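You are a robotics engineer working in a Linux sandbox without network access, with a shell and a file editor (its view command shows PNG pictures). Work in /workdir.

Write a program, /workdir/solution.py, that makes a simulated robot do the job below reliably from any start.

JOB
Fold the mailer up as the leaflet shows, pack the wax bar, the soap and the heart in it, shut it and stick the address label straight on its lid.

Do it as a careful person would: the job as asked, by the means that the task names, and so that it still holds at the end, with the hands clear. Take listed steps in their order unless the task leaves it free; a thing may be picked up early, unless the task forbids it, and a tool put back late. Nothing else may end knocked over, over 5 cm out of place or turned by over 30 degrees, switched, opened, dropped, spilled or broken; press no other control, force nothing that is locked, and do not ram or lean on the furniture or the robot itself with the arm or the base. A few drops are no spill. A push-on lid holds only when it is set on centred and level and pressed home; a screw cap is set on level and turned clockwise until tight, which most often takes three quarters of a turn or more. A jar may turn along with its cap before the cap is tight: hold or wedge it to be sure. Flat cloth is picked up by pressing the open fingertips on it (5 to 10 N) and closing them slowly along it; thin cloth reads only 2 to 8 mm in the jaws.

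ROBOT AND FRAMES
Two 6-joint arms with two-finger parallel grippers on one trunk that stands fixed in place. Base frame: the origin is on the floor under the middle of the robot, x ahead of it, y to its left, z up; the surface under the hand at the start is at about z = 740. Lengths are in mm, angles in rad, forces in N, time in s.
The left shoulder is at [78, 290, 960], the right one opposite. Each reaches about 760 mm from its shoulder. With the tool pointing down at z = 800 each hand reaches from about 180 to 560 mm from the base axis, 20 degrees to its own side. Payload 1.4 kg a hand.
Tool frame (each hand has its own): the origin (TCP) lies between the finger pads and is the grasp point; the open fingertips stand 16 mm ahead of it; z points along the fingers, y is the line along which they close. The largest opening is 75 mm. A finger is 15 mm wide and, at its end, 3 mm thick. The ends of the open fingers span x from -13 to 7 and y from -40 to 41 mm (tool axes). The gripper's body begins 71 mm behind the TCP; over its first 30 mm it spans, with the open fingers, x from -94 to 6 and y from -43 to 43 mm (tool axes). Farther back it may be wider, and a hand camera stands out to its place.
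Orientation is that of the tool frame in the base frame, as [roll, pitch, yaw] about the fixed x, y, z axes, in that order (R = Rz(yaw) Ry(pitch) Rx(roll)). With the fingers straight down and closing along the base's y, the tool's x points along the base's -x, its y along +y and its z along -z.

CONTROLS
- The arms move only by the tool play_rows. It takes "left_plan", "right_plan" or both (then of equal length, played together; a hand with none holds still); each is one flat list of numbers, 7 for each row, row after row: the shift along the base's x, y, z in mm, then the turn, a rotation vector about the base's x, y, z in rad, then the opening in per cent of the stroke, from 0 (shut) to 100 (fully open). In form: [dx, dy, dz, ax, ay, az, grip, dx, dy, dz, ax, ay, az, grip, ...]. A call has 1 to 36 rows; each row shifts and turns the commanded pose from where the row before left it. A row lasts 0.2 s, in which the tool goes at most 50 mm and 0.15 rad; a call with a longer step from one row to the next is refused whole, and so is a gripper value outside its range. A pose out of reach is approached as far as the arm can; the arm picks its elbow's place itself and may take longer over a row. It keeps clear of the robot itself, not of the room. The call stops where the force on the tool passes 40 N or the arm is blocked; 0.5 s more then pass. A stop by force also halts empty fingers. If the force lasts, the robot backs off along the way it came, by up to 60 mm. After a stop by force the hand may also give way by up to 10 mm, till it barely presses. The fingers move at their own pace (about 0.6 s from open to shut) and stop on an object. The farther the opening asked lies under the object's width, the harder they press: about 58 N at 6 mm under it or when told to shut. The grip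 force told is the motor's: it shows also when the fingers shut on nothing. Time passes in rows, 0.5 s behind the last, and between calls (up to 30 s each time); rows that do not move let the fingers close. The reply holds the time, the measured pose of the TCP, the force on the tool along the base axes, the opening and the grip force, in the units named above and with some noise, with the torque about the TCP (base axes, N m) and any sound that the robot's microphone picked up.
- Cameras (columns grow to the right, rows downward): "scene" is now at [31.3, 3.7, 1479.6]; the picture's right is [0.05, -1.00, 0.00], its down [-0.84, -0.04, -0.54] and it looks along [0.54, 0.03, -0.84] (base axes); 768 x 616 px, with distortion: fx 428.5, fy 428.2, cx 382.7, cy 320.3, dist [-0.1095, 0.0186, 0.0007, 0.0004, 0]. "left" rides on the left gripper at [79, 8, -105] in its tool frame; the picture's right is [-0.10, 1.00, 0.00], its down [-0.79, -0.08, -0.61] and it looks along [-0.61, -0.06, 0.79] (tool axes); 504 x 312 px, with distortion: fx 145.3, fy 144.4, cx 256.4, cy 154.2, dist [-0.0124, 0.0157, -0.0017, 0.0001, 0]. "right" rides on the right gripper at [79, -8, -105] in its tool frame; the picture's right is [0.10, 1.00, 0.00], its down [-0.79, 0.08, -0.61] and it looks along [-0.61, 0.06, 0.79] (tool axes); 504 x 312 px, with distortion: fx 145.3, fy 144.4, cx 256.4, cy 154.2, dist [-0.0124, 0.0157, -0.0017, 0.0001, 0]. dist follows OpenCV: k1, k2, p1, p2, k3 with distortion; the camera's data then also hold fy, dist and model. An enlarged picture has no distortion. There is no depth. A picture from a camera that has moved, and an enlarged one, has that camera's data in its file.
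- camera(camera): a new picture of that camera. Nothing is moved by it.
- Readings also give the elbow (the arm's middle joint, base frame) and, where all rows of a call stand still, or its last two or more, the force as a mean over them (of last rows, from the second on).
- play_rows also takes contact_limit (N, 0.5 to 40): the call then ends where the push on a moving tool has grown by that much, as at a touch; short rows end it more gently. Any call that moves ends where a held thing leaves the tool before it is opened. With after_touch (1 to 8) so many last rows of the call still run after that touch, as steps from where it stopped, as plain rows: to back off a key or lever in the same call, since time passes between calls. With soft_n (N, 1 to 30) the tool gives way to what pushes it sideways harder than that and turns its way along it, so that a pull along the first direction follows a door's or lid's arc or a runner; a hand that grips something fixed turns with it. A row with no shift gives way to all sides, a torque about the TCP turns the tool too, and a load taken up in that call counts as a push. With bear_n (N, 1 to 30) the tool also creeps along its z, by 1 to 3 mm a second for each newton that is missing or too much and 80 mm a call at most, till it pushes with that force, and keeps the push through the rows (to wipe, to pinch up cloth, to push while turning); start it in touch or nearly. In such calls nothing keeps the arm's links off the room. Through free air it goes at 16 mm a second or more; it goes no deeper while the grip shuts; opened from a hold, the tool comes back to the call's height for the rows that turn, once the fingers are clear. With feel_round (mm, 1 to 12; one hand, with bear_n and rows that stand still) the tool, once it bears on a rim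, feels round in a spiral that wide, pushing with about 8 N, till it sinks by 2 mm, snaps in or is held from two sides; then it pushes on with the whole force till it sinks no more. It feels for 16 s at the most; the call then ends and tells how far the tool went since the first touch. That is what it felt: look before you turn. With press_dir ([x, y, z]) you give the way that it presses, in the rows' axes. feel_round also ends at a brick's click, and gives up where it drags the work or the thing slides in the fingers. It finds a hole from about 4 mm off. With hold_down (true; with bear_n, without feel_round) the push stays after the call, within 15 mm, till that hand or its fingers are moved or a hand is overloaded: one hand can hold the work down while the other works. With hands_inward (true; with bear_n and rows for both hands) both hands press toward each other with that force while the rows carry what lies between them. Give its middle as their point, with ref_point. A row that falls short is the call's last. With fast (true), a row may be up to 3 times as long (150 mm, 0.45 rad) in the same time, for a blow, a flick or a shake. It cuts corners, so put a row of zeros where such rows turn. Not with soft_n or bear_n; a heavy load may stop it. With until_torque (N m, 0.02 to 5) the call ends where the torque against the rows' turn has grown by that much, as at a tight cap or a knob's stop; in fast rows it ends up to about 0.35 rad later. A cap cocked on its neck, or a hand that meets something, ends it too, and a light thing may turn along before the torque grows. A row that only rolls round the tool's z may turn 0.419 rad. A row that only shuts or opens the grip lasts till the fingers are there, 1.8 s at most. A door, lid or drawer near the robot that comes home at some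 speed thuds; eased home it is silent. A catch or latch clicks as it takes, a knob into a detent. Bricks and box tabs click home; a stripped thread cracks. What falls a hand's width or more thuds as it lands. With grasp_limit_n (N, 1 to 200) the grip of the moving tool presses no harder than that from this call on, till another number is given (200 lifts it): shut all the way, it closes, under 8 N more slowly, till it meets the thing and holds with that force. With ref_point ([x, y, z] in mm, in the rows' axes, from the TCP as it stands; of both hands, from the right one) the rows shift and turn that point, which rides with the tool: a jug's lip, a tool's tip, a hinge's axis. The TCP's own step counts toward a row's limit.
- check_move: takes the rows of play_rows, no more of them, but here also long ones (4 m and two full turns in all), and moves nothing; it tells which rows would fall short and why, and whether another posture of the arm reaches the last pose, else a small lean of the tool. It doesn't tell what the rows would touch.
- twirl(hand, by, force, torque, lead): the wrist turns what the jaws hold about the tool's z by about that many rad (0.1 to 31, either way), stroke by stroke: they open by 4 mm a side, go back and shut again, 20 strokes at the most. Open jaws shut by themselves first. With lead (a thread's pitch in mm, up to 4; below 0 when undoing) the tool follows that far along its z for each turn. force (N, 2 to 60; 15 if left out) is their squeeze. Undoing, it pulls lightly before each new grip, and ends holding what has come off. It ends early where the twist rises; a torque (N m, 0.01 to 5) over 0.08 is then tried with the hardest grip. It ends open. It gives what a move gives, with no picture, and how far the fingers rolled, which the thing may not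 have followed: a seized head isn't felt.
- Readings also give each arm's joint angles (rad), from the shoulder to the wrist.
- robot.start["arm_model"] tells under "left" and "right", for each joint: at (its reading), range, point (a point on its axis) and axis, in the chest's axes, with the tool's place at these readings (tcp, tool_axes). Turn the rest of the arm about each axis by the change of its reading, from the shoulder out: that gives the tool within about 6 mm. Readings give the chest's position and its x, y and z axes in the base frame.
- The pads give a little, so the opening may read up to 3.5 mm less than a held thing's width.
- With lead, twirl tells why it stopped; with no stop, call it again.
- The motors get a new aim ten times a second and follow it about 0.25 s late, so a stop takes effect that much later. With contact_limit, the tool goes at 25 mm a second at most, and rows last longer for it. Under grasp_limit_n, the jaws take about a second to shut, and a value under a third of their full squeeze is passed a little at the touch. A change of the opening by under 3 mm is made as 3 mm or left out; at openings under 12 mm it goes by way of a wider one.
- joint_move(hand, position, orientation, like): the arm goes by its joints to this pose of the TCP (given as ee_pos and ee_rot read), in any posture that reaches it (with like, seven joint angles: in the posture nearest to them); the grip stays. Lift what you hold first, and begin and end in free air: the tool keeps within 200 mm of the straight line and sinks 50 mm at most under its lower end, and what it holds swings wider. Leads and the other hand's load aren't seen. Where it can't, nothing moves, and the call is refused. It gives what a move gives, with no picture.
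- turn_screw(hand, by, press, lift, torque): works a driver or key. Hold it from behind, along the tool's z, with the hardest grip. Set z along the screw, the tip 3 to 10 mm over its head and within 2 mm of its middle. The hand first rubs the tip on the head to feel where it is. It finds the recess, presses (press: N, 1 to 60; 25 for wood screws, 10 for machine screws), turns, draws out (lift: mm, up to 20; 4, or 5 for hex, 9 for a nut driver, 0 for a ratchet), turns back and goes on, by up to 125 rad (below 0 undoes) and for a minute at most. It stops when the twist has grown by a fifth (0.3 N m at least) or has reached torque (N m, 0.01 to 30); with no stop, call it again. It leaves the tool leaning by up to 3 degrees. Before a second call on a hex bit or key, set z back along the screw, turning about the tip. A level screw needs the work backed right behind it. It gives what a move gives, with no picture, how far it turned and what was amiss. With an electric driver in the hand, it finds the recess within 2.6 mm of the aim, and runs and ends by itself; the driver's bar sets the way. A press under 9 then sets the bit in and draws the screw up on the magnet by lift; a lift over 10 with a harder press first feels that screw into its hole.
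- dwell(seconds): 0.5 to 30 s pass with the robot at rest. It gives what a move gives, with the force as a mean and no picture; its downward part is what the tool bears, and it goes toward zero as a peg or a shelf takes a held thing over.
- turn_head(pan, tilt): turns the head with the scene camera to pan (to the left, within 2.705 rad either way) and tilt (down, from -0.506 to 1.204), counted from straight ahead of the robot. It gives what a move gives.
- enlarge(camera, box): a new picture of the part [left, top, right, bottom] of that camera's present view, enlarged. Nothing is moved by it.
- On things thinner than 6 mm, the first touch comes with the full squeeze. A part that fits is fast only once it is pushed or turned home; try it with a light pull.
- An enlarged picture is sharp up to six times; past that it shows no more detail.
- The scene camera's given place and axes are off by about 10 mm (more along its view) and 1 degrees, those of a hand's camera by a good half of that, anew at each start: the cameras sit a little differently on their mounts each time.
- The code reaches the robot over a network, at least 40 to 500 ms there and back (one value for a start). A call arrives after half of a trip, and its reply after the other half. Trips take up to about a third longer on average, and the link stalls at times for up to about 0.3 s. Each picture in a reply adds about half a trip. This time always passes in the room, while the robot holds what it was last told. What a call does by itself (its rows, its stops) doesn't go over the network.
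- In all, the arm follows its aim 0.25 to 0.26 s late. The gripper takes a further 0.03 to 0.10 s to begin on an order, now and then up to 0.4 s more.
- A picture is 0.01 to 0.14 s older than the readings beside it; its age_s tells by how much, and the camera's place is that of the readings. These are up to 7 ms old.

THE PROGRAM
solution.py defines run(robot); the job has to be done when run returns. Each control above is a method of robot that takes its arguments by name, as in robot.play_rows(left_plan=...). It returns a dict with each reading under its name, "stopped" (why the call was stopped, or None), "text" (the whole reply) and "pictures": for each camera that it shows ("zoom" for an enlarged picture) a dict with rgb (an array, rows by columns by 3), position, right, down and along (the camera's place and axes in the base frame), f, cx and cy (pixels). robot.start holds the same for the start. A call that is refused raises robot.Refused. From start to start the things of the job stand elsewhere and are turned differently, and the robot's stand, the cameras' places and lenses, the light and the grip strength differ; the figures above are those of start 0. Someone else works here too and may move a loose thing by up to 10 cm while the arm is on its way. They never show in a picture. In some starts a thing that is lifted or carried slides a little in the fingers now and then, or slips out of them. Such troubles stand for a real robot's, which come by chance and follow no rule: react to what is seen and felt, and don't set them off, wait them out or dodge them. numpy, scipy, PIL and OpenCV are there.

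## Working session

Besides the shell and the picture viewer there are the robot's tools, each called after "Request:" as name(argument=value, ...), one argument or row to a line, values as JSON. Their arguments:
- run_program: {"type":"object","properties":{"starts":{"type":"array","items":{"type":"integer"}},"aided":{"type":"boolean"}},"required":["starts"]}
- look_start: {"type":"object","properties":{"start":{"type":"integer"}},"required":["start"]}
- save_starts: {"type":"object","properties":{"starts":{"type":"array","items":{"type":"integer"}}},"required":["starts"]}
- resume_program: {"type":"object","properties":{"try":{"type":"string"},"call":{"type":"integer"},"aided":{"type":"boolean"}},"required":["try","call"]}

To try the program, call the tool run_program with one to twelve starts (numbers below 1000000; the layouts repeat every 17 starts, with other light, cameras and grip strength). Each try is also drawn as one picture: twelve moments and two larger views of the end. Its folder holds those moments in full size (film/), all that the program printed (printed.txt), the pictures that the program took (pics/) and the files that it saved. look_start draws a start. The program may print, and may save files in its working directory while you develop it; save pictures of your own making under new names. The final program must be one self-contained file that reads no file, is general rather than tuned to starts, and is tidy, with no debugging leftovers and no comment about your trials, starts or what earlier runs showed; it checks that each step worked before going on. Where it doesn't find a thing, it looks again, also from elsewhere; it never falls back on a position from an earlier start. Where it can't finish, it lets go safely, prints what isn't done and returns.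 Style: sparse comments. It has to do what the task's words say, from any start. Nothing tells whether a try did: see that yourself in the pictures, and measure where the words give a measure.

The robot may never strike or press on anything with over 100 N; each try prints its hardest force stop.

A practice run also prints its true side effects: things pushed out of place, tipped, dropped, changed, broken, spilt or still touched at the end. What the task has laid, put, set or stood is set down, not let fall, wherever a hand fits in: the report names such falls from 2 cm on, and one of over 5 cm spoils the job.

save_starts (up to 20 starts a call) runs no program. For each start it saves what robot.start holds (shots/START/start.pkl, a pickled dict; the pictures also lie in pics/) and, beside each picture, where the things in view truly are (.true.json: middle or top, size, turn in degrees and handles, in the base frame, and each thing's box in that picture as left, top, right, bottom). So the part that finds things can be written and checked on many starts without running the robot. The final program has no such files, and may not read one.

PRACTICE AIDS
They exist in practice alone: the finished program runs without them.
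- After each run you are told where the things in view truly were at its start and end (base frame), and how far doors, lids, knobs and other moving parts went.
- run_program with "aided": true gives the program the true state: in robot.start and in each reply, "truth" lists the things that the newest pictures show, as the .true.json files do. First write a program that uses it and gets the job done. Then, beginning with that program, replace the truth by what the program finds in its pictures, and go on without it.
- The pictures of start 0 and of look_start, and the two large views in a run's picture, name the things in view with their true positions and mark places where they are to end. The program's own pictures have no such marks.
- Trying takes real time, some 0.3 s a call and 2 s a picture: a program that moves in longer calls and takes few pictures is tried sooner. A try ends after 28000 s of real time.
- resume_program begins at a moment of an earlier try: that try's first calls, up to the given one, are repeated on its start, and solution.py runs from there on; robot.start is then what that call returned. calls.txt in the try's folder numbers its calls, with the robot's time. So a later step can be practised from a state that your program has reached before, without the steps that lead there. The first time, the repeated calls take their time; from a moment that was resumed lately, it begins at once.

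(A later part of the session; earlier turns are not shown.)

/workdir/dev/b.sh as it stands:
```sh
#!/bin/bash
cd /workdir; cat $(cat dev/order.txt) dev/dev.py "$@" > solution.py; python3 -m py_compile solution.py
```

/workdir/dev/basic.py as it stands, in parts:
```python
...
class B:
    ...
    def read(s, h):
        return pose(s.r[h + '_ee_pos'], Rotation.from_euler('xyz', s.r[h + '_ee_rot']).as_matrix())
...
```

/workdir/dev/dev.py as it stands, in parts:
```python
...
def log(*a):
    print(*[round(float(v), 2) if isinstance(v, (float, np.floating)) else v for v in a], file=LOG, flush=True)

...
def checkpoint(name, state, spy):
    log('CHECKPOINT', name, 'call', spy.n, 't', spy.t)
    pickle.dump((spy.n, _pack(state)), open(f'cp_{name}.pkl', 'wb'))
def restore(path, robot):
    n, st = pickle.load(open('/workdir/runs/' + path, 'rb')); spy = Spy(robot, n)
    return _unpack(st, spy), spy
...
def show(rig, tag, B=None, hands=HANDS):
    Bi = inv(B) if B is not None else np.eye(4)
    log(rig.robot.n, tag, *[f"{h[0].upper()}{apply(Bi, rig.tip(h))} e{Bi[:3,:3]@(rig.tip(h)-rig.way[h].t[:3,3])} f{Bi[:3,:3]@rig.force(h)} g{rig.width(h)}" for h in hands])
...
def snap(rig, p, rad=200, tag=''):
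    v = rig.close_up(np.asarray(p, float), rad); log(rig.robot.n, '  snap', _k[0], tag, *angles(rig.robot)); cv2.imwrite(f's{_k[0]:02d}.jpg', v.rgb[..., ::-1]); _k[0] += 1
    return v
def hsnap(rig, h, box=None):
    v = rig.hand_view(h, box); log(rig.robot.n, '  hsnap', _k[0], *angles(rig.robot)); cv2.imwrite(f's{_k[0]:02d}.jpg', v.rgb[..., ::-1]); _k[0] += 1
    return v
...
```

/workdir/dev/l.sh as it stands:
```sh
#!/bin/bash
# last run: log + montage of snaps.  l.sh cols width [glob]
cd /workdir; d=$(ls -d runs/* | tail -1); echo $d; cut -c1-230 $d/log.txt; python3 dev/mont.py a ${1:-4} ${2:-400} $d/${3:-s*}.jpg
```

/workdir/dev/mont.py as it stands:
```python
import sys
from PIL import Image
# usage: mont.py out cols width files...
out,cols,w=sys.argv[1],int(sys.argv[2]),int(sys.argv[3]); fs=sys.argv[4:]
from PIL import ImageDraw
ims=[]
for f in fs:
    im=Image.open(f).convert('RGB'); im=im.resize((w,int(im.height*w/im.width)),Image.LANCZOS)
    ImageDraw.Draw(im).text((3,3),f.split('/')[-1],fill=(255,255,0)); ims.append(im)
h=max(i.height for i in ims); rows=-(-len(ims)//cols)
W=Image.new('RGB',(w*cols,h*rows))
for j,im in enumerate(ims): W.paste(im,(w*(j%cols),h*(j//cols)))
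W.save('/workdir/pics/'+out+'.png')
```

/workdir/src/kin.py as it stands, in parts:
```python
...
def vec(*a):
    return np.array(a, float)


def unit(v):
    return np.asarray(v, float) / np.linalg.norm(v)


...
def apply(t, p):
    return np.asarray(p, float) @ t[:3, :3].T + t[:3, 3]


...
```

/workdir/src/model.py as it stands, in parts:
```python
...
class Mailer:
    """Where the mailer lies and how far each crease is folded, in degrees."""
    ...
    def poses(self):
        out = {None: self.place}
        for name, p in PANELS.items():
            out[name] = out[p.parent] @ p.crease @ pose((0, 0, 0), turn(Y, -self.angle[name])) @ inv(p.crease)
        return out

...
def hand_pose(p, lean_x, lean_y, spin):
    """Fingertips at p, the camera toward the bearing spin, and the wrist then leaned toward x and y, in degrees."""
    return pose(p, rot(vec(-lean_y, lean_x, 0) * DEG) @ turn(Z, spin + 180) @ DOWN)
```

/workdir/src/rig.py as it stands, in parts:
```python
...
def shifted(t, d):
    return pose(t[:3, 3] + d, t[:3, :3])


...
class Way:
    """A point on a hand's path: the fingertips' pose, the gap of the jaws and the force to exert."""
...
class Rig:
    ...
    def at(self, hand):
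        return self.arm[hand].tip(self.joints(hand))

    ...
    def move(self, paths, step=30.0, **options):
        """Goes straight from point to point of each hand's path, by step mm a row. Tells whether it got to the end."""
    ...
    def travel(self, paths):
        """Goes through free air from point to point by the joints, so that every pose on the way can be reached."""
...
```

```bash
cd /workdir; dev/l.sh 5 320
```

```text
runs/022_start4
52 down L[-31.1 303.3   1.4] e[-1.1  0.3  1.4] f[ 0.2 -0.1 -2.7] g0.0 R[-27.  -26.   -0.9] e[-2.  -1.  -2.9] f[  0.1  -0.2 -13.9] g0.0
53   snap 0  {} [([385.0, -31.0, 741.0], -1.0, 0)]
54 push L[-31.7 292.7   2.4] e[-1.7 -0.3  2.4] f[ 0.3 -2.9 -1.8] g0.0 R[-26.9 -26.   -0.7] e[-1.9 -1.  -2.7] f[  0.1  -0.2 -14. ] g0.0
55   snap 1  {} [([385.0, -31.0, 741.0], -1.0, 0)]
56 (-30, 292, 28) L[-31.9 291.1  27.9] e[-1.9 -0.9 -0.1] f[ 0.2 -2.9  0.2] g0.0 R[-27.  -26.   -0.7] e[-2.  -1.  -2.7] f[  0.1  -0.2 -14. ] g0.0
57   snap 2  {'lid': 4, 'back': 4} [([385.0, -31.0, 741.0], -1.0, 0)]
58 (-30, 284, 64) L[-34.4 278.5  66.9] e[-4.4 -5.5  2.9] f[ 0.5 -0.6 -0.4] g0.0 R[-27.  -26.   -0.7] e[-2.  -1.  -2.7] f[  0.1  -0.2 -14. ] g0.0
59   snap 3  {'tuck flap': 1} [([385.0, -31.0, 741.0], -1.0, 0)]
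60 (-30, 274, 93) L[-33.2 270.4  93.3] e[-3.2 -3.6  0.3] f[0.  0.7 0.3] g0.0 R[-27.  -26.   -0.7] e[-2.  -1.  -2.7] f[  0.1  -0.2 -14. ] g0.0
61   snap 4  {'tuck flap': 1} [([385.0, -31.0, 741.0], -1.0, 0)]
62 (-30, 226, 91) L[-32.9 225.6  90.9] e[-2.9 -0.4 -0.1] f[ 2.1 -1.6  0.5] g0.0 R[-27.  -26.   -0.7] e[-2.  -1.  -2.7] f[  0.1  -0.2 -14. ] g0.0
63   snap 5  {'tuck flap': 1} [([385.0, -31.0, 741.0], -1.0, 0)]
64 (-30, 181, 87) L[-32.  181.3  87.2] e[-2.   0.3  0.2] f[-0.8 -0.2 -1.5] g0.0 R[-27.  -26.   -0.7] e[-2.  -1.  -2.7] f[  0.1  -0.2 -14. ] g0.0
65   snap 6  {'tuck flap': 1} [([385.0, -31.0, 741.0], -1.0, 0)]
66 (-30, 135, 87) L[-29.9 134.5  88.5] e[ 0.1 -0.5  1.5] f[-0.4  0.4 -0.6] g0.0 R[-27.  -26.   -0.7] e[-2.  -1.  -2.7] f[  0.1  -0.2 -14. ] g0.0
67   snap 7  {'tuck flap': 1} [([385.0, -31.0, 741.0], -1.0, 0)]
68 (-30, 102, 80) L[-31.4 101.5  80.4] e[-1.4 -0.5  0.4] f[-0.3  0.4  0. ] g0.0 R[-27.  -26.   -0.7] e[-2.  -1.  -2.7] f[  0.1  -0.2 -14. ] g0.0
69   snap 8  {} [([385.0, -31.0, 741.0], -1.0, 0)]
70 (-30, 73, 68) L[-30.6  72.8  67.4] e[-0.6 -0.2 -0.6] f[-0.3  0.7  0.4] g0.0 R[-26.9 -26.1  -0.7] e[-1.9 -1.1 -2.7] f[  0.1  -0.1 -14.1] g0.0
71   snap 9  {} [([385.0, -31.0, 741.0], -1.0, 0)]
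CHECKPOINT B1 call 71 t 113.0
```

View /workdir/pics/a.png

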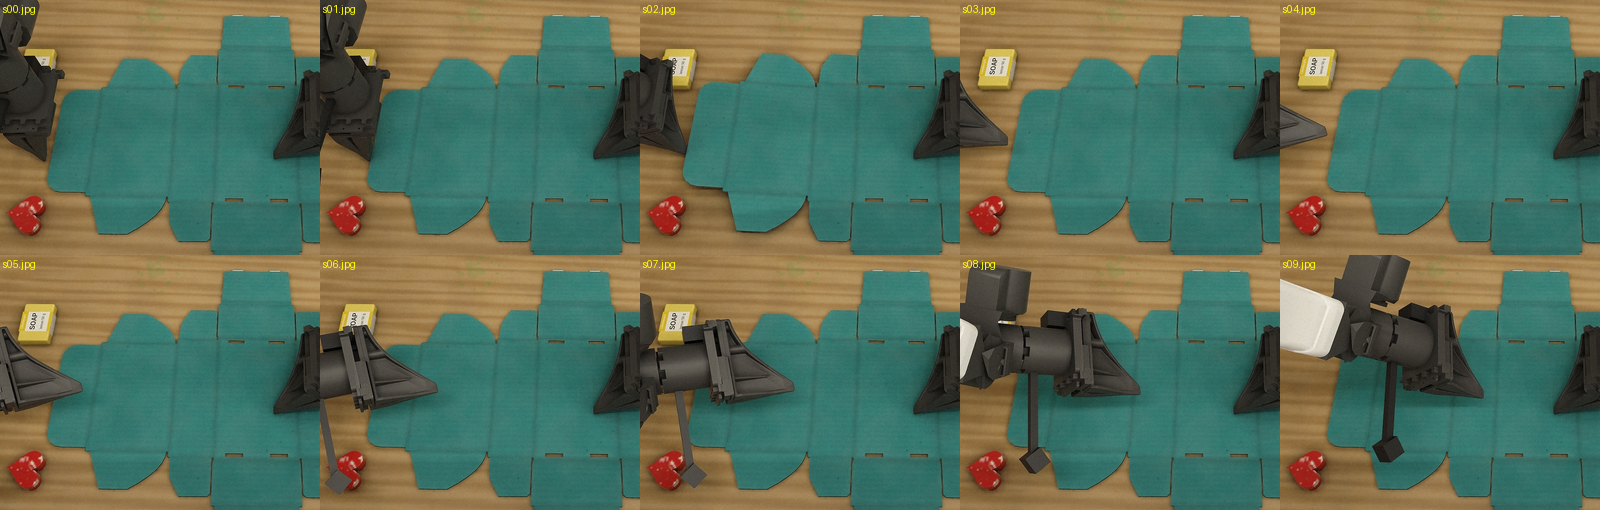

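```bash
cd /workdir; for f in 2 3 4; do echo == e$f; cat dev/e$f.py; done; for r in 007 008 009 010 011; do echo == $r; cut -c1-170 runs/${r}_start9/log.txt | head -24; done
```

```text
== e2
def run(robot):
    b=B(robot); rng=np.random.default_rng(int(abs(b.r['left_ee_pos'][0])*10))
    park={h:pose((250,470*SIDE[h],980),turn(Z,40*SIDE[h])@DOWN) for h in HANDS}
    b.go(left=(park[L],0),right=(park[R],0),step=45)
    sc=robot.camera(camera='scene')['pictures']['scene']
    blank,_=find_flat_blank([View(sc)],OUTLINE); mid=apply(blank,(0,60,0))
    D={'scene':sc,'zoom':[b.zoom(mid,300)['pictures']['zoom']],'truth':b.truth,'shots':[],'blank':blank}
    for p in [(-120,0),(120,0),(0,180)]: D['zoom'].append(b.zoom(apply(blank,(*p,0)),160)['pictures']['zoom'])
    for h in HANDS:
        n=0
        while n<22:
            p=mid+vec(*rng.uniform(-130,130,2),rng.uniform(90,190))
            a=rng.uniform(0,360); tilt=rng.uniform(0,55)
            r=turn(turn(Z,a)@X,tilt)@turn(Z,rng.uniform(-180,180))@DOWN
            t=pose(p,r); q,m=solve_arm(h,t); cam=apply(t,(79,0,-105)); look=r@vec(-.61,0,.79)
            if m<.1 or look[2]>-.6 or cam[2]<860 or apply(t,(-100,0,-70))[2]<830 or p[0]<280 or p[0]>600 or np.linalg.norm((cam+look*(740-cam[2])/look[2]-mid))>170: continue
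            if min(solve_arm(h,pose(b.cmd[h][:3,3]*(1-s)+p*s,rot(rotvec(r@b.cmd[h][:3,:3].T)*s)@b.cmd[h][:3,:3]))[1] for s in np.linspace(0,1,12))<0: continue
            n+=1
            b.go(**{h:t},step=45); b.show('p',[h])
            r=robot.camera(camera=h)
            D['shots'].append((h,b.q(h),b.read(h),r['pictures'][h],b.r[h+'_force']))
        D['tip'+h]=[robot.enlarge(camera=h,box=[216,120,300,172])['pictures']['zoom']]
        up=b.cmd[h].copy(); up[2,3]=960
        b.go(**{h:up},step=45)
        b.r=robot.joint_move(hand=h,position=list(park[h][:3,3]),orientation=list(Rotation.from_matrix(park[h][:3,:3]).as_euler('xyz'))); b.cmd[h]=park[h]; b.show('park')
    pickle.dump(D,open('cal.pkl','wb'))
== e3
def run(robot):
    robot=Spy(robot); rig=Rig(robot)
    rig.move((PARK[L],0),(PARK[R],0),step=45)
    v=rig.look_at(vec(450,0,740))
    blank,sc=find_flat_blank([v],OUTLINE)
    v=rig.close_up(apply(blank,(0,60,0)),340); r=locate_camera(v,blank,OUTLINE,(30,20,12,8,5,3,3))
    d=v.given[:3,3]-v.pose[:3,3]; 
    rig.scene_fix=inv(v.given)@v.pose; rig.scene.pose=v.pose; log(sc,len(r[0]),r[3],d,blank[:3,3],yaw_of(blank))
    for h in HANDS:
        t=time.process_time(); e=calibrate_arm(rig,h,blank); log(h,e,[s[3] for s in rig.arm[h].shots],rig.arm[h].x,rig.arm[h].tip_ray,time.process_time()-t)
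    checkpoint('cal',[rig,blank],robot)
    B=blank
    for h in HANDS:
      for p in [(0,0),(-100*SIDE[h],-150 if 0 else 0),(-260*SIDE[h],0)]:
        t=pose(apply(B,(*p,0)),turn(Z,-40*SIDE[h])@DOWN)
        rig.move(**{h:[shifted(t,(0,0,60)),shifted(t,(0,0,15))]}); show(rig,'above',B,[h])
        for z in (5,0,-5,-10,-15):
            rig.move(**{h:shifted(t,(0,0,z))}); show(rig,z,B,[h])
        rig.move(**{h:shifted(t,(0,0,60))})
      rig.move(**{h:PARK[h]})
== e4
def run(robot):
    (rig,B),robot=restore('006_start9/cp_cal.pkl',robot)
    hold=pose(apply(B,(70,0,0)),turn(Z,40)@turn(X,30)@DOWN)
    rig.travel(right=shifted(hold,(0,0,60))); rig.move(right=shifted(hold,(0,0,-50)))
    def P(x,z,el=87,y=0):
        r=frame(vec(math.cos(el*DEG),0,-math.sin(el*DEG)),X)
        r=max((r,r@turn(Z,180)),key=lambda r:-(B[:3,:3]@r)[0,0])
        return (B@pose(vec(x,y,z),r),0)
    def S(): return apply(inv(B),rig.at(L)[:3,3])[[0,2]]
    rig.travel(left=P(-238,40)); rig.move(left=[P(-236,8),P(-235,-4)],step=10)
    rig.move(left=[P(-214,0),P(-212,12),P(-210,24)],step=4)
    for k in range(9):
        p=S(); u=unit(p-(-98,0)); t=vec(u[1],-u[0]); c=p+t*16-u*10
        show(rig,k,B,[L]); snap(rig,apply(B,(-130,0,40)),140)
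        rig.move(left=P(*c),step=5)
        if p[0]>-150: break
    p=S()
    for x,z in ((-120,p[1]-25),(-90,p[1]-25),(-60,p[1]-30),(-30,p[1]-30)):
        rig.move(left=P(x,z),step=6); show(rig,(x,z),B,[L]); snap(rig,apply(B,(-100,0,40)),140)
    rig.move(left=[P(-200,60),P(-240,60),P(-240,160)],step=15); snap(rig,apply(B,(-130,0,40)),140)
    robot.dwell(seconds=30); snap(rig,apply(B,(-130,0,40)),140)
== 007
(array([-0.1,  0.7,  2.2,  0.1,  0.6,  0.2]), np.float64(0.5184775873345324))
44 down L[-230.8   -0.9   23.7] e[-1.8 -0.9  4.2] f[-1.9 -1.9  4.6] g49.6 R[30.1  4.9  1.8] e[ 0.1  4.9 16.8] f[ 1.1 -0.4  7.6] g0.0
45   snap 0  {} [([396.0, -48.0, 741.0], -78.0, 0)]
46 -232 L[-221.9    2.8   23.7] e[-2.9  2.8  4.2] f[-2.9 -0.4  4. ] g49.6 R[30.1  4.9  1.8] e[ 0.1  4.9 16.8] f[ 2.2 -0.2  7.2] g0.0
47   snap 1  {} [([396.0, -48.0, 741.0], -78.0, 0)]
48 -224 L[-215.     4.7   23.9] e[-4.   4.7  4.4] f[-4.6 -0.7  3.7] g49.6 R[30.1  4.9  1.8] e[ 0.1  4.9 16.8] f[ 0.7 -0.2  7.9] g0.0
49   snap 2  {} [([396.0, -48.0, 741.0], -78.0, 0)]
50 -216 L[-208.2    5.5   23.9] e[-5.2  5.5  4.4] f[-5.8  1.3  1.9] g49.6 R[32.6  4.9  1.8] e[ 2.6  4.9 16.8] f[3.2 0.2 7.5] g0.0
51   snap 3  {} [([397.0, -56.0, 741.0], -78.0, 0)]
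52 -205 L[-197.2    5.5   23.8] e[-5.2  5.5  4.3] f[-4.9 -0.2  3.2] g49.6 R[35.7  5.2  1.8] e[ 5.7  5.2 16.8] f[ 2.5 -0.3  5.2] g0.0
53   snap 4  {} [([399.0, -66.0, 741.0], -77.0, 0)]
54 3 L[-196.6    1.7   24.2] e[-4.6  1.7 -1.3] f[-3.6  0.3  0.2] g49.6 R[35.4  5.5  1.8] e[ 5.4  5.5 16.8] f[ 1.5 -0.   6. ] g0.0
55   snap 5  {} [([399.0, -67.0, 741.0], -77.0, 0)]
56 10 L[-192.8    0.4   31.1] e[-0.8  0.4 -1.4] f[ 1.4  0.6 -1.1] g49.6 R[35.4  5.5  1.7] e[ 5.4  5.5 16.7] f[ 2.2 -0.4  7.1] g0.0
57   snap 6  {} [([399.0, -67.0, 741.0], -77.0, 0)]
58 20 L[-192.4   -0.1   41.2] e[-0.4 -0.1 -1.3] f[ 1.5  0.7 -1.7] g49.6 R[35.3  5.6  1.7] e[ 5.3  5.6 16.7] f[2.6 0.3 7.5] g0.0
59   snap 7  {} [([399.0, -67.0, 741.0], -77.0, 0)]
61   snap 8  {} [([399.0, -67.0, 741.0], -77.0, 0)]
== 008
   TEXT 44 right hand out of reach, approached as far as the arm can: row 10 (row 10: joint 4 at its end (1 is at the shoulder); short by 15.0 mm and 0.122 rad)
46 (30, 50, 0) L[-27.4   1.9   0.8] e[ 2.6  1.9 45.8] f[-5.8 -0.2 14.3] g0.0 R[ 269.6 -118.4  133.4] e[  64.6 -118.4   98.9] f[ 0.   0.1 -0.1] g49.6
47   snap 0  {} [([396.0, -48.0, 741.0], -78.0, 0)]
48 in L[-27.4   1.9   0.8] e[ 2.6  1.9 45.8] f[-3.6 -1.1 14.2] g0.0 R[ 254.6 -116.9  147.6] e[  67.6 -116.9  100.1] f[ 4.   1.3 -0.2] g49.6
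49   snap 1  {} [([396.0, -48.0, 741.0], -78.0, 0)]
   TEXT 50 right hand out of reach, approached as far as the arm can: row 9 (row 9: joint 4 at its end (1 is at the shoulder); short by 2.0 mm and 0.052 rad)
51   snap 2  {} [([396.0, -48.0, 741.0], -78.0, 0)]
[403.9 -48. ] -77.96
   TEXT 52 right hand out of reach, approached as far as the arm can: row 1 (row 1: joint 4 at its end (1 is at the shoulder); short by 1.0 mm and 0.105 rad)
   TEXT 53 right hand out of reach, approached as far as the arm can: row 8 (row 8: joint 4 at its end (1 is at the shoulder); short by 5.0 mm and 0.0 rad)
53 (55, 0, 0) L[-27.4   2.    0.8] e[ 2.6  1.9 45.8] f[-4.2 -0.2 15.4] g0.0 R[ 255.8 -127.2  157.5] e[  38.7 -127.2  144.9] f[-0.3  0.5 -0.4] g0.0
54   snap 3  {} [([396.0, -49.0, 741.0], -78.0, 0)]
   TEXT 55 right hand out of reach, approached as far as the arm can: row 4 (row 4: joint 4 at its end (1 is at the shoulder); short by 6.0 mm and 0.0 rad)
55 in L[-27.4   2.    0.8] e[ 2.6  1.8 45.8] f[-4.1 -0.9 15.2] g0.0 R[ 243.2 -128.   166.1] e[  44.  -128.   140.5] f[-0.5 -3.8 -0.1] g0.0
56   snap 4  {} [([396.0, -49.0, 741.0], -78.0, 0)]
   TEXT 57 right hand out of reach, approached as far as the arm can: row 1 (row 1: joint 4 at its end (1 is at the shoulder); short by 22.0 mm and 0.0 rad)
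58   snap 5  {} [([396.0, -49.0, 741.0], -78.0, 0)]
[403.9 -48.1] -77.96
   TEXT 59 right hand out of reach, approached as far as the arm can: row 1 (row 1: joint 4 at its end (1 is at the shoulder); short by 3.0 mm and 0.105 rad)
61 (30, 50, 31) L[-27.4   2.1   0.8] e[ 2.7  1.9 45.8] f[-4.1 -0.  14.8] g0.0 R[ 215.1 -113.8  136.7] e[  10.1 -144.8  102.1] f[ 1.1 -1.2 -1.2] g50.5
62   snap 6  {} [([396.0, -49.0, 741.0], -78.0, 0)]
63 in L[-27.4   2.1   0.8] e[ 2.7  1.9 45.8] f[-3.8 -0.4 15.1] g0.0 R[ 196.8 -113.7  151.8] e[   9.8 -144.7  104.3] f[1.4 0.  0.1] g50.5
64   snap 7  {} [([396.0, -49.0, 741.0], -78.0, 0)]
   TEXT 65 right hand out of reach, approached as far as the arm can: row 16 (row 16: joint 4 at its end (1 is at the shoulder); short by 3.0 mm and 0.105 rad)
== 009
   STOP 45 stopped in row 3 (right hand): the force on the tool passed its limit at 42 N (the readings are from after the stop); the commanded pose is now the me
   TEXT 45 stops so far: 1, the hardest at 42 N
   TEXT 46 stops so far: 1, the hardest at 42 N
46 (30, 50, 0) L[-27.4   2.    4.1] e[ 2.6  2.  49.1] f[1.  0.8 2. ] g0.0 R[229.   25.8  68.7] e[24.  25.8 34.2] f[ 9.5  1.  14.3] g49.4
47   snap 0  {} [([396.0, -48.0, 741.0], -78.0, 0)]
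   TEXT 48 stops so far: 1, the hardest at 42 N
48 in L[-27.5   1.9   4.1] e[ 2.5  1.9 49.1] f[-0.2  0.8 -0.6] g0.0 R[204.8  18.7  72. ] e[17.8 18.7 24.5] f[ 6.7 -0.1 12.7] g49.4
49   snap 1  {} [([396.0, -48.0, 741.0], -78.0, 0)]
   TEXT 50 right hand out of reach, approached as far as the arm can: row 2 (row 2: joint 4 at its end (1 is at the shoulder); short by 17.0 mm and 0.0 rad)
   TEXT 50 stops so far: 1, the hardest at 42 N
51   snap 2  {} [([396.0, -48.0, 741.0], -78.0, 0)]
[404.1 -48.1] -77.98
   TEXT 52 stops so far: 1, the hardest at 42 N
   TEXT 53 stops so far: 1, the hardest at 42 N
   TEXT 54 stops so far: 1, the hardest at 42 N
54 (55, 0, 0) L[-27.1   1.9   3.8] e[ 3.   2.  48.8] f[-0.2  1.1  0.3] g0.0 R[236.  -34.6   1.8] e[ 18.8 -34.6 -10.8] f[5.8 2.1 7. ] g0.0
55   snap 3  {} [([396.0, -48.0, 741.0], -78.0, 0)]
   TEXT 56 stops so far: 1, the hardest at 42 N
56 in L[-27.7   1.6   3.9] e[ 2.4  1.7 48.9] f[ 0.1 -0.6  0.2] g0.0 R[212.4 -34.2   2.8] e[ 13.3 -34.2 -22.8] f[2.9 1.3 1. ] g0.0
57   snap 4  {} [([393.0, -31.0, 742.0], -81.0, 0)]
   TEXT 58 stops so far: 1, the hardest at 42 N
59   snap 5  {} [([393.0, -31.0, 741.0], -81.0, 0)]
[400.7 -30.8] -80.82
   TEXT 60 right hand out of reach, approached as far as the arm can: row 4 (row 4: joint 4 at its end (1 is at the shoulder); short by 5.0 mm and 0.052 rad)
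== 010
47 (55, 0, 0) L[-221.3    0.7   10.1] e[-4.1  0.7 -4.4] f[ 0.6  0.6 -1.4] g0.0
48   snap 0  {} [([396.0, -48.0, 741.0], -78.0, 0)]
49 in L[-200.3   -0.6   25.1] e[-1.2 -0.6 -3.4] f[-0.6  3.2 -2.1] g0.0
50   snap 1  {} [([396.0, -48.0, 741.0], -78.0, 0)]
52   snap 2  {} [([396.0, -48.0, 741.0], -78.0, 0)]
[404.  -48.2] -78.03
55 (75, 0, 0) L[-229.4   -0.7    7. ] e[-16.3  -0.7  -7.3] f[-2.6  1.4 -1.4] g0.0
56   snap 3  {'L top': 1, 'L outer': 2} [([396.0, -48.0, 741.0], -78.0, 0)]
57 in L[-226.9   -0.9   17.6] e[-27.9  -0.9 -10.7] f[-6.7  0.8  0.4] g0.0
58   snap 4  {'L inner': 5, 'L top': 5, 'L outer': 3} [([396.0, -48.0, 741.0], -78.0, 0)]
60   snap 5  {} [([396.0, -48.0, 741.0], -78.0, 0)]
[404.  -48.1] -78.05
   STOP 63 stopped in row 3 (left hand): the force on the tool passed its limit at 40 N (the readings are from after the stop); the commanded pose is now the mea
63 (45, 30, -31) L[-230.   -29.8   12.6] e[0. 0. 0.] f[-0.9  0.9 -1.7] g30.0
64   snap 6  {} [([396.0, -48.0, 741.0], -78.0, 0)]
65 in L[-188.3  -33.1   36.6] e[ 0.4 -2.1 -2.7] f[-1.1 -0.8 -0.4] g30.0
66   snap 7  {} [([396.0, -48.0, 741.0], -78.0, 0)]
68   snap 8  {} [([396.0, -48.0, 741.0], -78.0, 0)]
[403.8 -48.1] -78.06
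71 (45, 30, 0) L[-200.7   -1.1   23. ] e[ 0.  -1.1 -2.4] f[ 0.   1.  -1.1] g30.0
72   snap 9  {} [([400.0, -65.0, 742.0], -76.0, 0)]
73 in L[-189.    -0.8   37.1] e[-0.3 -0.8 -2.2] f[-0.7  0.4  0.2] g30.0
74   snap 10  {} [([400.0, -65.0, 742.0], -76.0, 0)]
76   snap 11  {} [([400.0, -65.0, 742.0], -76.0, 0)]
== 011
47 a L[-203.1   -0.5   30.9] e[-5.1 -0.5 -4.1] f[-0.3 -1.1 -0.9] g0.0
48   snap 0  {'L outer': 1} [([396.0, -48.0, 741.0], -78.0, 0)]
49 (185, 48) L[-186.5   -0.9   44.9] e[-1.5 -0.9 -3.1] f[ 1.6  1.6 -1.8] g0.0
50   snap 1  {'L outer': 1} [([396.0, -48.0, 741.0], -78.0, 0)]
51 (165, 58) L[-166.3   -1.5   56.9] e[-1.3 -1.5 -1.1] f[-1.7 -2.1 -0.2] g0.0
52   snap 2  {'L outer': 1} [([396.0, -48.0, 741.0], -78.0, 0)]
53 (145, 60) L[-144.9   -0.2   60.2] e[ 0.1 -0.2  0.2] f[-1.3 -2.9  0.5] g0.0
54   snap 3  {'L outer': 1} [([396.0, -48.0, 741.0], -78.0, 0)]
55 (125, 60) L[-124.8   -1.    61. ] e[ 0.2 -1.   1. ] f[-0.7 -0.7  1.4] g0.0
56   snap 4  {'L outer': 1} [([396.0, -48.0, 741.0], -78.0, 0)]
57 (105, 60) L[-104.1   -1.4   61.2] e[ 0.9 -1.4  1.2] f[-1.  -1.   0.6] g0.0
58   snap 5  {'L outer': 1} [([396.0, -48.0, 741.0], -78.0, 0)]
59 (85, 60) L[-83.9  -1.7  60.4] e[ 1.1 -1.7  0.4] f[-2.  -1.6  0.8] g0.0
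60   snap 6  {'L outer': 1} [([396.0, -48.0, 741.0], -78.0, 0)]
61 (60, 55) L[-59.7  -1.3  55.9] e[ 0.3 -1.3  0.9] f[-0.1  0.7  0.9] g0.0
62   snap 7  {'L outer': 1} [([396.0, -48.0, 741.0], -78.0, 0)]
63 (40, 45) L[-40.2  -2.3  45.1] e[-0.2 -2.3  0.1] f[-3.6 -2.9 -0.3] g0.0
64   snap 8  {'L outer': 1} [([396.0, -48.0, 741.0], -78.0, 0)]
66   snap 9  {'L outer': 1} [([396.0, -48.0, 741.0], -78.0, 0)]
68   snap 10  {'L outer': 1} [([396.0, -48.0, 741.0], -78.0, 0)]
70   snap 11  {'L outer': 1} [([396.0, -48.0, 741.0], -78.0, 0)]
```

```bash
cd /workdir; cat > dev/e11.py <<'EOF'
def run(robot):
    (rig,m,edge),robot=restore('021_start4/cp_A.pkl',robot)
    B=m.place
    def H(p,o,f=(0,0,0),gap=0): return Way(B@hand_pose(vec(*p),*o),gap,B[:3,:3]@vec(*f))
    ho=(-1,-48,179); lo=(0,3,180)
    rig.travel({R:[H((-25,-60,90),ho),H((-25,-25,25),ho)],L:[H((-30,300,90),lo),H((-30,303,25),lo)]})
    rig.move({R:[H((-25,-25,2),ho),H((-25,-25,2),ho,(0,0,-15))],L:[H((-30,303,0),lo),H((-30,303,0),lo,(0,0,-3))]},8)
    def S(tag): show(rig,tag,B,[L]); snap(rig,apply(B,(0,130,40)),220)
    F=4.5
    rig.move({L:[H((-30,295,0),lo,(0,-1,-2)),H((-30,295,0),lo,(0,-F,-2))]},4); S('push')
    def W(a):
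        lid=min(a,12)+0.2*max(a-12,0)
        p=apply(Mailer(np.eye(4),{'back':a,'lid':lid,'tuck':.25*lid}).poses()['tuck'],(-30,295,0))
        u=unit(vec(-30,59,0)-p)
        return H(p,lo,F*u+0.6*vec(0,u[2],-u[1]))
    for aa in ((2,5,8),(11,14),(17,20),(23,26)):
        rig.move({L:[W(a) for a in aa]},8); S(str(aa))
    t=rig.at(L); rig.move({L:[Way(t),Way(shifted(t,(0,30,-10))),Way(shifted(t,(0,80,-30)))]},10); S('off')
    checkpoint('B1',[rig,m,edge],robot)
EOF
dev/b.sh dev/e11.py
```

```text
(no output)
```

Request:
resume_program(
  try="runs/021_start4",
  call=50,
  aided=true,
)

```text
start 4: the program ran to its end; ended at 107 s after 14 calls; force stops 0; side effects: order box is still touched; picture: runs/023_start4/film.png
truly, at the start (base frame, mm): mailer middle [386.0, -65.0, 741.0], turned -15.0 degrees; wax bar middle [228.0, 450.0, 748.0], turned -87.0 degrees; mailer inside top [387.0, -61.0, 743.0], turned -15.0 degrees; soap middle [506.0, 306.0, 748.0], turned 0.0 degrees; heart middle [272.0, 283.0, 748.0], turned 176.0 degrees; address label middle [385.0, -379.0, 815.0], turned -63.0 degrees; mailer front wall middle [364.0, -153.0, 741.0], turned to 0.0 degrees (shut 90.0, open 0.0); mailer left lid wing middle [325.0, 137.0, 741.0], turned to 0.0 degrees (shut 90.0, open 0.0); mailer left front ear middle [247.0, -121.0, 741.0], turned to -0.0 degrees (shut 90.0, open 0.0); mailer left outer wall middle [261.0, -33.0, 741.0], turned to -0.0 degrees (shut 90.0, open 0.0); mailer tuck flap middle [453.0, 191.0, 741.0], turned to -0.0 degrees (shut 90.0, open 0.0); mailer left wall top middle [227.0, -24.0, 741.0], turned to 0.0 degrees (shut 90.0, open 0.0); mailer lid middle [431.0, 109.0, 741.0], turned to -0.0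 degrees (shut 90.0, open 0.0); mailer back wall middle [409.0, 23.0, 741.0], turned to -0.0 degrees (shut 90.0, open 0.0); mailer left inner wall middle [194.0, -15.0, 741.0], turned to 0.0 degrees (shut 90.0, open 0.0); mailer left back ear middle [291.0, 52.0, 741.0], turned to 0.0 degrees (shut 90.0, open 0.0)
truly, at the end (base frame, mm): mailer middle [385.0, -31.0, 741.0], turned -1.0 degrees; wax bar middle [228.0, 450.0, 748.0], turned -87.0 degrees; mailer inside top [385.0, -27.0, 743.0], turned -1.0 degrees; soap middle [506.0, 306.0, 748.0], turned 0.0 degrees; heart middle [272.0, 283.0, 748.0], turned 176.0 degrees; address label middle [385.0, -379.0, 815.0], turned -63.0 degrees; mailer front wall middle [383.0, -122.0, 742.0], turned to 0.0 degrees (shut 90.0, open 0.0); mailer left front ear middle [262.0, -119.0, 742.0], turned to 0.0 degrees (shut 90.0, open 0.0); mailer left outer wall middle [255.0, -29.0, 741.0], turned to -0.0 degrees (shut 90.0, open 0.0); mailer back wall middle [386.0, 59.0, 741.0], turned to -0.0 degrees (shut 90.0, open 0.0); mailer tuck flap middle [389.0, 233.0, 743.0], turned to 0.6 degrees (shut 90.0, open 0.0); mailer left wall top middle [220.0, -29.0, 741.0], turned to 0.0 degrees (shut 90.0, open 0.0); mailer right front ear middle [505.0, -122.0, 742.0], turned to 0.0 degrees (shut 90.0, open 0.0); mailer right outer wall middle [515.0, -33.0, 742.0], turned to 0.0 degrees (shut 90.0, open 0.0); mailer left back ear middle [265.0, 60.0, 742.0], turned to 0.0 degrees (shut 90.0, open 0.0); mailer left inner wall middle [186.0, -28.0, 742.0], turned to 0.0 degrees (shut 90.0, open 0.0)
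truly, parts that move: mailer front wall turns from 90 (shut) to 0 (open) degrees: 0 at the start, 0 to 0 on the way, 0 at the end; mailer left lid wing turns from 90 (shut) to 0 (open) degrees: 0 at the start, 0 to 0 on the way, -0 at the end; mailer left front ear turns from 90 (shut) to 0 (open) degrees: -0 at the start, -0 to -0 on the way, 0 at the end; mailer left outer wall turns from 90 (shut) to 0 (open) degrees: -0 at the start, -0 to -0 on the way, -0 at the end; mailer tuck flap turns from 90 (shut) to 0 (open) degrees: -0 at the start, -0 to 2.1 on the way, 0.6 at the end; mailer left wall top turns from 90 (shut) to 0 (open) degrees: 0 at the start, 0 to 0 on the way, 0 at the end; mailer lid turns from 90 (shut) to 0 (open) degrees: -0 at the start, -0 to 7.6 on the way, 0.3 at the end; mailer back wall turns from 90 (shut) to 0 (open) degrees: -0 at the start, -0 to 7.5 on the way, -0 at the end
```

```bash
cd /workdir; dev/l.sh 6 260
```

```text
runs/023_start4
53 push L[-31.3 292.5   1.7] e[-1.3 -2.5  1.7] f[ 0.1 -4.  -3.2] g0.0
54   snap 0  {} [([385.0, -31.0, 741.0], -1.0, 0)]
55 (2, 5, 8) L[-31.3 285.2  57.5] e[-1.3 -2.3 -1. ] f[ 0.2 -3.9  0.1] g0.0
56   snap 1  {'tuck flap': 2, 'lid': 8, 'back': 8} [([385.0, -31.0, 741.0], -1.0, 0)]
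57 (11, 14) L[-29.  258.1  94.3] e[  1.  -16.1  -0.8] f[ 0.1 -0.9 -0. ] g0.0
58   snap 2  {} [([385.0, -31.0, 741.0], -1.0, 0)]
59 (17, 20) L[-27.9 244.5 118. ] e[  2.1 -16.6  -2.4] f[-0.1 -0.4  0.5] g0.0
60   snap 3  {} [([385.0, -31.0, 741.0], -1.0, 0)]
61 (23, 26) L[-28.8 228.5 141. ] e[  1.2 -16.5  -2.8] f[-0.1 -0.1  0.3] g0.0
62   snap 4  {} [([385.0, -31.0, 741.0], -1.0, 0)]
63 off L[-31.1 310.2 110.5] e[-0.4  1.7 -0.5] f[ 0.  -0.2  0.2] g0.0
64   snap 5  {} [([385.0, -31.0, 741.0], -1.0, 0)]
CHECKPOINT B1 call 64 t 107.2
```

```bash
cd /workdir; python3 - <<'EOF'
s=open('dev/e11.py').read()
s=s.replace("""    for aa in ((2,5,8),(11,14),(17,20),(23,26)):
        rig.move({L:[W(a) for a in aa]},8); S(str(aa))""","""    for aa in ((1.5,5,9,13,18,23,27),):
        rig.move({L:[W(a) for a in aa]},35); S(str(aa))""")
open('dev/e11.py','w').write(s)
EOF
dev/b.sh dev/e11.py
```

```text
(no output)
```

Request:
resume_program(
  try="runs/021_start4",
  call=50,
  aided=true,
)

```text
start 4: the program ran to its end; ended at 102 s after 8 calls; force stops 0; side effects: order box is still touched; picture: runs/024_start4/film.png
truly, at the start (base frame, mm): mailer middle [386.0, -65.0, 741.0], turned -15.0 degrees; wax bar middle [228.0, 450.0, 748.0], turned -87.0 degrees; mailer inside top [387.0, -61.0, 743.0], turned -15.0 degrees; soap middle [506.0, 306.0, 748.0], turned 0.0 degrees; heart middle [272.0, 283.0, 748.0], turned 176.0 degrees; address label middle [385.0, -379.0, 815.0], turned -63.0 degrees; mailer front wall middle [364.0, -153.0, 741.0], turned to 0.0 degrees (shut 90.0, open 0.0); mailer left lid wing middle [325.0, 137.0, 741.0], turned to 0.0 degrees (shut 90.0, open 0.0); mailer left front ear middle [247.0, -121.0, 741.0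], turned to -0.0 degrees (shut 90.0, open 0.0); mailer left outer wall middle [261.0, -33.0, 741.0], turned to -0.0 degrees (shut 90.0, open 0.0); mailer tuck flap middle [453.0, 191.0, 741.0], turned to -0.0 degrees (shut 90.0, open 0.0); mailer left wall top middle [227.0, -24.0, 741.0], turned to 0.0 degrees (shut 90.0, open 0.0); mailer lid middle [431.0, 109.0, 741.0], turned to -0.0 degrees (shut 90.0, open 0.0); mailer back wall middle [409.0, 23.0, 741.0], turned to -0.0 degrees (shut 90.0, open 0.0); mailer left inner wall middle [194.0, -15.0, 741.0], turned to 0.0 degrees (shut 90.0, open 0.0); mailer left back ear middle [291.0, 52.0, 741.0], turned to 0.0 degrees (shut 90.0, open 0.0)
truly, at the end (base frame, mm): mailer middle [385.0, -31.0, 741.0], turned -1.0 degrees; wax bar middle [228.0, 450.0, 748.0], turned -87.0 degrees; mailer inside top [385.0, -27.0, 743.0], turned -1.0 degrees; soap middle [506.0, 306.0, 748.0], turned 0.0 degrees; heart middle [272.0, 283.0, 748.0], turned 176.0 degrees; address label middle [385.0, -379.0, 815.0], turned -63.0 degrees; mailer front wall middle [383.0, -122.0, 742.0], turned to 0.0 degrees (shut 90.0, open 0.0); mailer left front ear middle [262.0, -119.0, 742.0], turned to 0.0 degrees (shut 90.0, open 0.0); mailer left outer wall middle [255.0, -29.0, 742.0], turned to 0.0 degrees (shut 90.0, open 0.0); mailer back wall middle [386.0, 59.0, 741.0], turned to -0.0 degrees (shut 90.0, open 0.0); mailer tuck flap middle [389.0, 233.0, 742.0], turned to 0.4 degrees (shut 90.0, open 0.0); mailer left wall top middle [220.0, -29.0, 742.0], turned to 0.0 degrees (shut 90.0, open 0.0); mailer right front ear middle [505.0, -122.0, 742.0], turned to 0.0 degrees (shut 90.0, open 0.0); mailer right outer wall middle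 [515.0, -33.0, 742.0], turned to 0.0 degrees (shut 90.0, open 0.0); mailer left back ear middle [265.0, 60.0, 742.0], turned to 0.0 degrees (shut 90.0, open 0.0); mailer left inner wall middle [186.0, -28.0, 742.0], turned to 0.0 degrees (shut 90.0, open 0.0)
truly, parts that move: mailer front wall turns from 90 (shut) to 0 (open) degrees: 0 at the start, 0 to 0 on the way, 0 at the end; mailer left lid wing turns from 90 (shut) to 0 (open) degrees: 0 at the start, 0 to 0 on the way, 0 at the end; mailer left front ear turns from 90 (shut) to 0 (open) degrees: -0 at the start, -0 to -0 on the way, 0 at the end; mailer left outer wall turns from 90 (shut) to 0 (open) degrees: -0 at the start, -0 to -0 on the way, 0 at the end; mailer tuck flap turns from 90 (shut) to 0 (open) degrees: -0 at the start, -0 to 0.4 on the way, 0.4 at the end; mailer left wall top turns from 90 (shut) to 0 (open) degrees: 0 at the start, 0 to 0 on the way, 0 at the end; mailer lid turns from 90 (shut) to 0 (open) degrees: -0 at the start, -0 to 0.2 on the way, 0.2 at the end; mailer back wall turns from 90 (shut) to 0 (open) degrees: -0 at the start, -0 to -0 on the way, -0 at the end
```

```bash
cd /workdir; dev/l.sh 6 260
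```

```text
runs/024_start4
53 push L[-31.3 292.3   1.3] e[-1.3 -2.7  1.3] f[ 0.2 -3.9 -2.9] g0.0
54   snap 0  {} [([385.0, -31.0, 741.0], -1.0, 0)]
55 (1.5, 5, 9, 13, 18, 23, 27) L[-28.  227.9 144.2] e[  2.  -14.2  -3.3] f[ 0.  -0.8  0.2] g0.0
56   snap 1  {} [([385.0, -31.0, 741.0], -1.0, 0)]
57 off L[-31.4 308.9 113.3] e[-1.5  1.1 -0.9] f[ 0.1 -0.2  0.5] g0.0
58   snap 2  {} [([385.0, -31.0, 741.0], -1.0, 0)]
CHECKPOINT B1 call 58 t 101.3
```

```bash
cd /workdir; cat > dev/e11.py <<'EOF'
def run(robot):
    (rig,m,edge),robot=restore('021_start4/cp_A.pkl',robot)
    B=m.place
    def H(p,o,f=(0,0,0),gap=0): return Way(B@hand_pose(vec(*p),*o),gap,B[:3,:3]@vec(*f))
    ho=(-1,-48,179); lo=(0,3,180)
    rig.travel({R:[H((-25,-60,90),ho),H((-25,-25,25),ho)],L:[H((-30,300,90),lo),H((-30,303,25),lo)]})
    rig.move({R:[H((-25,-25,2),ho),H((-25,-25,2),ho,(0,0,-15))],L:[H((-30,303,0),lo),H((-30,303,0),lo,(0,0,-3))]},8)
    def S(tag): show(rig,tag,B,[L]); hsnap(rig,L,[226,128,290,168]); log(robot.t,[(t['name'][7:],t['now']) for t in robot.truth if t.get('now')])
    F=4.5
    S('down')
    rig.move({L:[H((-30,295,0),lo,(0,-1,-2)),H((-30,295,0),lo,(0,-F,-2))]},4); S('push')
    def W(a):
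        lid=min(a,12)+0.2*max(a-12,0)
        p=apply(Mailer(np.eye(4),{'back':a,'lid':lid,'tuck':.25*lid}).poses()['tuck'],(-30,295,0))
        u=unit(vec(-30,59,0)-p)
        return H(p,lo,F*u+0.6*vec(0,u[2],-u[1]))
    rig.move({L:[W(a) for a in (1,2)]},4); S(2)
    for k in range(2): robot.dwell(seconds=3); S('dwell')
    rig.move({L:[W(a) for a in (4,6)]},4); S(6)
    for k in range(3): robot.dwell(seconds=1); S('dwell')
    for a in (8,10,13): rig.move({L:W(a)},4); S(a)
EOF
dev/b.sh dev/e11.py
```

```text
(no output)
```

Request:
resume_program(
  try="runs/021_start4",
  call=50,
  aided=true,
)

```text
start 4: the program ran to its end; ended at 119 s after 25 calls; force stops 0; side effects: order box is still touched; picture: runs/025_start4/film.png
truly, at the start (base frame, mm): mailer middle [386.0, -65.0, 741.0], turned -15.0 degrees; wax bar middle [228.0, 450.0, 748.0], turned -87.0 degrees; mailer inside top [387.0, -61.0, 743.0], turned -15.0 degrees; soap middle [506.0, 306.0, 748.0], turned 0.0 degrees; heart middle [272.0, 283.0, 748.0], turned 176.0 degrees; address label middle [385.0, -379.0, 815.0], turned -63.0 degrees; mailer front wall middle [364.0, -153.0, 741.0], turned to 0.0 degrees (shut 90.0, open 0.0); mailer left lid wing middle [325.0, 137.0, 741.0], turned to 0.0 degrees (shut 90.0, open 0.0); mailer left front ear middle [247.0, -121.0, 741.0], turned to -0.0 degrees (shut 90.0, open 0.0); mailer left outer wall middle [261.0, -33.0, 741.0], turned to -0.0 degrees (shut 90.0, open 0.0); mailer tuck flap middle [453.0, 191.0, 741.0], turned to -0.0 degrees (shut 90.0, open 0.0); mailer left wall top middle [227.0, -24.0, 741.0], turned to 0.0 degrees (shut 90.0, open 0.0); mailer lid middle [431.0, 109.0, 741.0], turned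 to -0.0 degrees (shut 90.0, open 0.0); mailer back wall middle [409.0, 23.0, 741.0], turned to -0.0 degrees (shut 90.0, open 0.0); mailer left inner wall middle [194.0, -15.0, 741.0], turned to 0.0 degrees (shut 90.0, open 0.0); mailer left back ear middle [291.0, 52.0, 741.0], turned to 0.0 degrees (shut 90.0, open 0.0)
truly, at the end (base frame, mm): mailer middle [385.0, -32.0, 741.0], turned -1.0 degrees; wax bar middle [228.0, 450.0, 748.0], turned -87.0 degrees; mailer inside top [385.0, -28.0, 743.0], turned -1.0 degrees; soap middle [506.0, 306.0, 748.0], turned 0.0 degrees; heart middle [272.0, 283.0, 748.0], turned 176.0 degrees; address label middle [385.0, -379.0, 815.0], turned -63.0 degrees; mailer front wall middle [383.0, -122.0, 742.0], turned to 0.0 degrees (shut 90.0, open 0.0); mailer tuck flap middle [389.0, 233.0, 743.0], turned to 0.7 degrees (shut 90.0, open 0.0); mailer left front ear middle [262.0, -119.0, 742.0], turned to 0.0 degrees (shut 90.0, open 0.0); mailer left outer wall middle [255.0, -30.0, 742.0], turned to 0.0 degrees (shut 90.0, open 0.0); mailer back wall middle [386.0, 59.0, 741.0], turned to -0.0 degrees (shut 90.0, open 0.0); mailer lid middle [388.0, 148.0, 742.0], turned to 0.3 degrees (shut 90.0, open 0.0); mailer left wall top middle [220.0, -29.0, 742.0], turned to 0.0 degrees (shut 90.0, open 0.0); mailer right front ear middle [505.0, -123.0, 742.0], turned to 0.0 degrees (shut 90.0, open 0.0); mailer left lid wing middle [277.0, 150.0, 742.0], turned to -0.0 degrees (shut 90.0, open 0.0); mailer right outer wall middle [515.0, -34.0, 742.0], turned to 0.0 degrees (shut 90.0, open 0.0)
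truly, parts that move: mailer front wall turns from 90 (shut) to 0 (open) degrees: 0 at the start, 0 to 0 on the way, 0 at the end; mailer left lid wing turns from 90 (shut) to 0 (open) degrees: 0 at the start, 0 to 0 on the way, -0 at the end; mailer left front ear turns from 90 (shut) to 0 (open) degrees: -0 at the start, -0 to -0 on the way, 0 at the end; mailer left outer wall turns from 90 (shut) to 0 (open) degrees: -0 at the start, -0 to -0 on the way, 0 at the end; mailer tuck flap turns from 90 (shut) to 0 (open) degrees: -0 at the start, -0 to 2.2 on the way, 0.7 at the end; mailer left wall top turns from 90 (shut) to 0 (open) degrees: 0 at the start, 0 to 0 on the way, 0 at the end; mailer lid turns from 90 (shut) to 0 (open) degrees: -0 at the start, -0 to 7.8 on the way, 0.3 at the end; mailer back wall turns from 90 (shut) to 0 (open) degrees: -0 at the start, -0 to 7.5 on the way, -0 at the end
```

```bash
cd /workdir; dev/l.sh 4 384
```

```text
runs/025_start4
52 down L[-30.6 303.4   1.2] e[-0.6  0.4  1.2] f[ 0.1 -0.1 -3.9] g0.0
53   hsnap 0 {} [([385.0, -31.0, 741.0], -1.0, 0)]
94.1 []
54 push L[-31.  292.5   1.6] e[-1.  -2.5  1.6] f[ 0.2 -3.9 -3.2] g0.0
55   hsnap 1 {} [([385.0, -31.0, 741.0], -1.0, 0)]
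95.8 []
56 2 L[-31.2 291.9  14.8] e[-1.2 -2.7  0.1] f[ 0.3 -3.9  0.1] g0.0
57   hsnap 2 {'lid': 2, 'back': 2} [([385.0, -31.0, 741.0], -1.0, 0)]
97.6 [('tuck flap', 0.1), ('lid', 1.8), ('back wall', 1.7)]
58 dwell L[-31.2 291.9  14.8] e[-1.2 -2.7  0.1] f[ 0.3 -3.9  0.1] g0.0
59   hsnap 3 {'lid': 2, 'back': 2} [([385.0, -31.0, 741.0], -1.0, 0)]
101.5 [('tuck flap', 0.3), ('lid', 1.9), ('back wall', 1.7)]
60 dwell L[-31.2 291.9  14.8] e[-1.2 -2.7  0.1] f[ 0.3 -3.9  0.1] g0.0
61   hsnap 4 {'lid': 2, 'back': 2} [([385.0, -31.0, 741.0], -1.0, 0)]
105.4 [('tuck flap', 0.3), ('lid', 1.9), ('back wall', 1.7)]
62 6 L[-31.5 288.1  44.4] e[-1.5 -2.7  0.3] f[ 0.2 -3.9 -0.4] g0.0
63   hsnap 5 {'tuck flap': 2, 'lid': 6, 'back': 6} [([385.0, -31.0, 741.0], -1.0, 0)]
107.9 [('tuck flap', 1.6), ('lid', 6.0), ('back wall', 5.5)]
64 dwell L[-31.5 288.1  44.4] e[-1.5 -2.7  0.3] f[ 0.2 -3.9 -0.4] g0.0
65   hsnap 6 {'tuck flap': 2, 'lid': 6, 'back': 6} [([385.0, -31.0, 741.0], -1.0, 0)]
109.8 [('tuck flap', 1.6), ('lid', 6.0), ('back wall', 5.5)]
66 dwell L[-31.5 288.1  44.4] e[-1.5 -2.7  0.3] f[ 0.2 -3.9 -0.4] g0.0
67   hsnap 7 {'tuck flap': 2, 'lid': 6, 'back': 6} [([385.0, -31.0, 741.0], -1.0, 0)]
111.7 [('tuck flap', 1.6), ('lid', 6.0), ('back wall', 5.5)]
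68 dwell L[-31.5 288.1  44.4] e[-1.5 -2.7  0.3] f[ 0.2 -3.9 -0.4] g0.0
69   hsnap 8 {'tuck flap': 2, 'lid': 6, 'back': 6} [([385.0, -31.0, 741.0], -1.0, 0)]
113.6 [('tuck flap', 1.6), ('lid', 6.0), ('back wall', 5.5)]
70 8 L[-31.3 285.   57.8] e[-1.3 -2.5 -0.7] f[ 0.1 -3.8 -0. ] g0.0
71   hsnap 9 {'tuck flap': 2, 'lid': 8, 'back': 8} [([385.0, -31.0, 741.0], -1.0, 0)]
115.3 [('tuck flap', 2.2), ('lid', 7.8), ('back wall', 7.5)]
72 10 L[-30.1 266.9  72. ] e[ -0.1 -16.3  -0.6] f[ 0.1 -0.9  0.4] g0.0
73   hsnap 10 {'tuck flap': 1} [([385.0, -32.0, 741.0], -1.0, 0)]
117.1 [('tuck flap', 0.7), ('lid', 0.3)]
74 13 L[-29.3 260.3  89.5] e[  0.7 -15.9  -1.2] f[-0.1 -0.6  0.4] g0.0
75   hsnap 11 {'tuck flap': 1} [([385.0, -32.0, 741.0], -1.0, 0)]
119.0 [('tuck flap', 0.7), ('lid', 0.3)]
```

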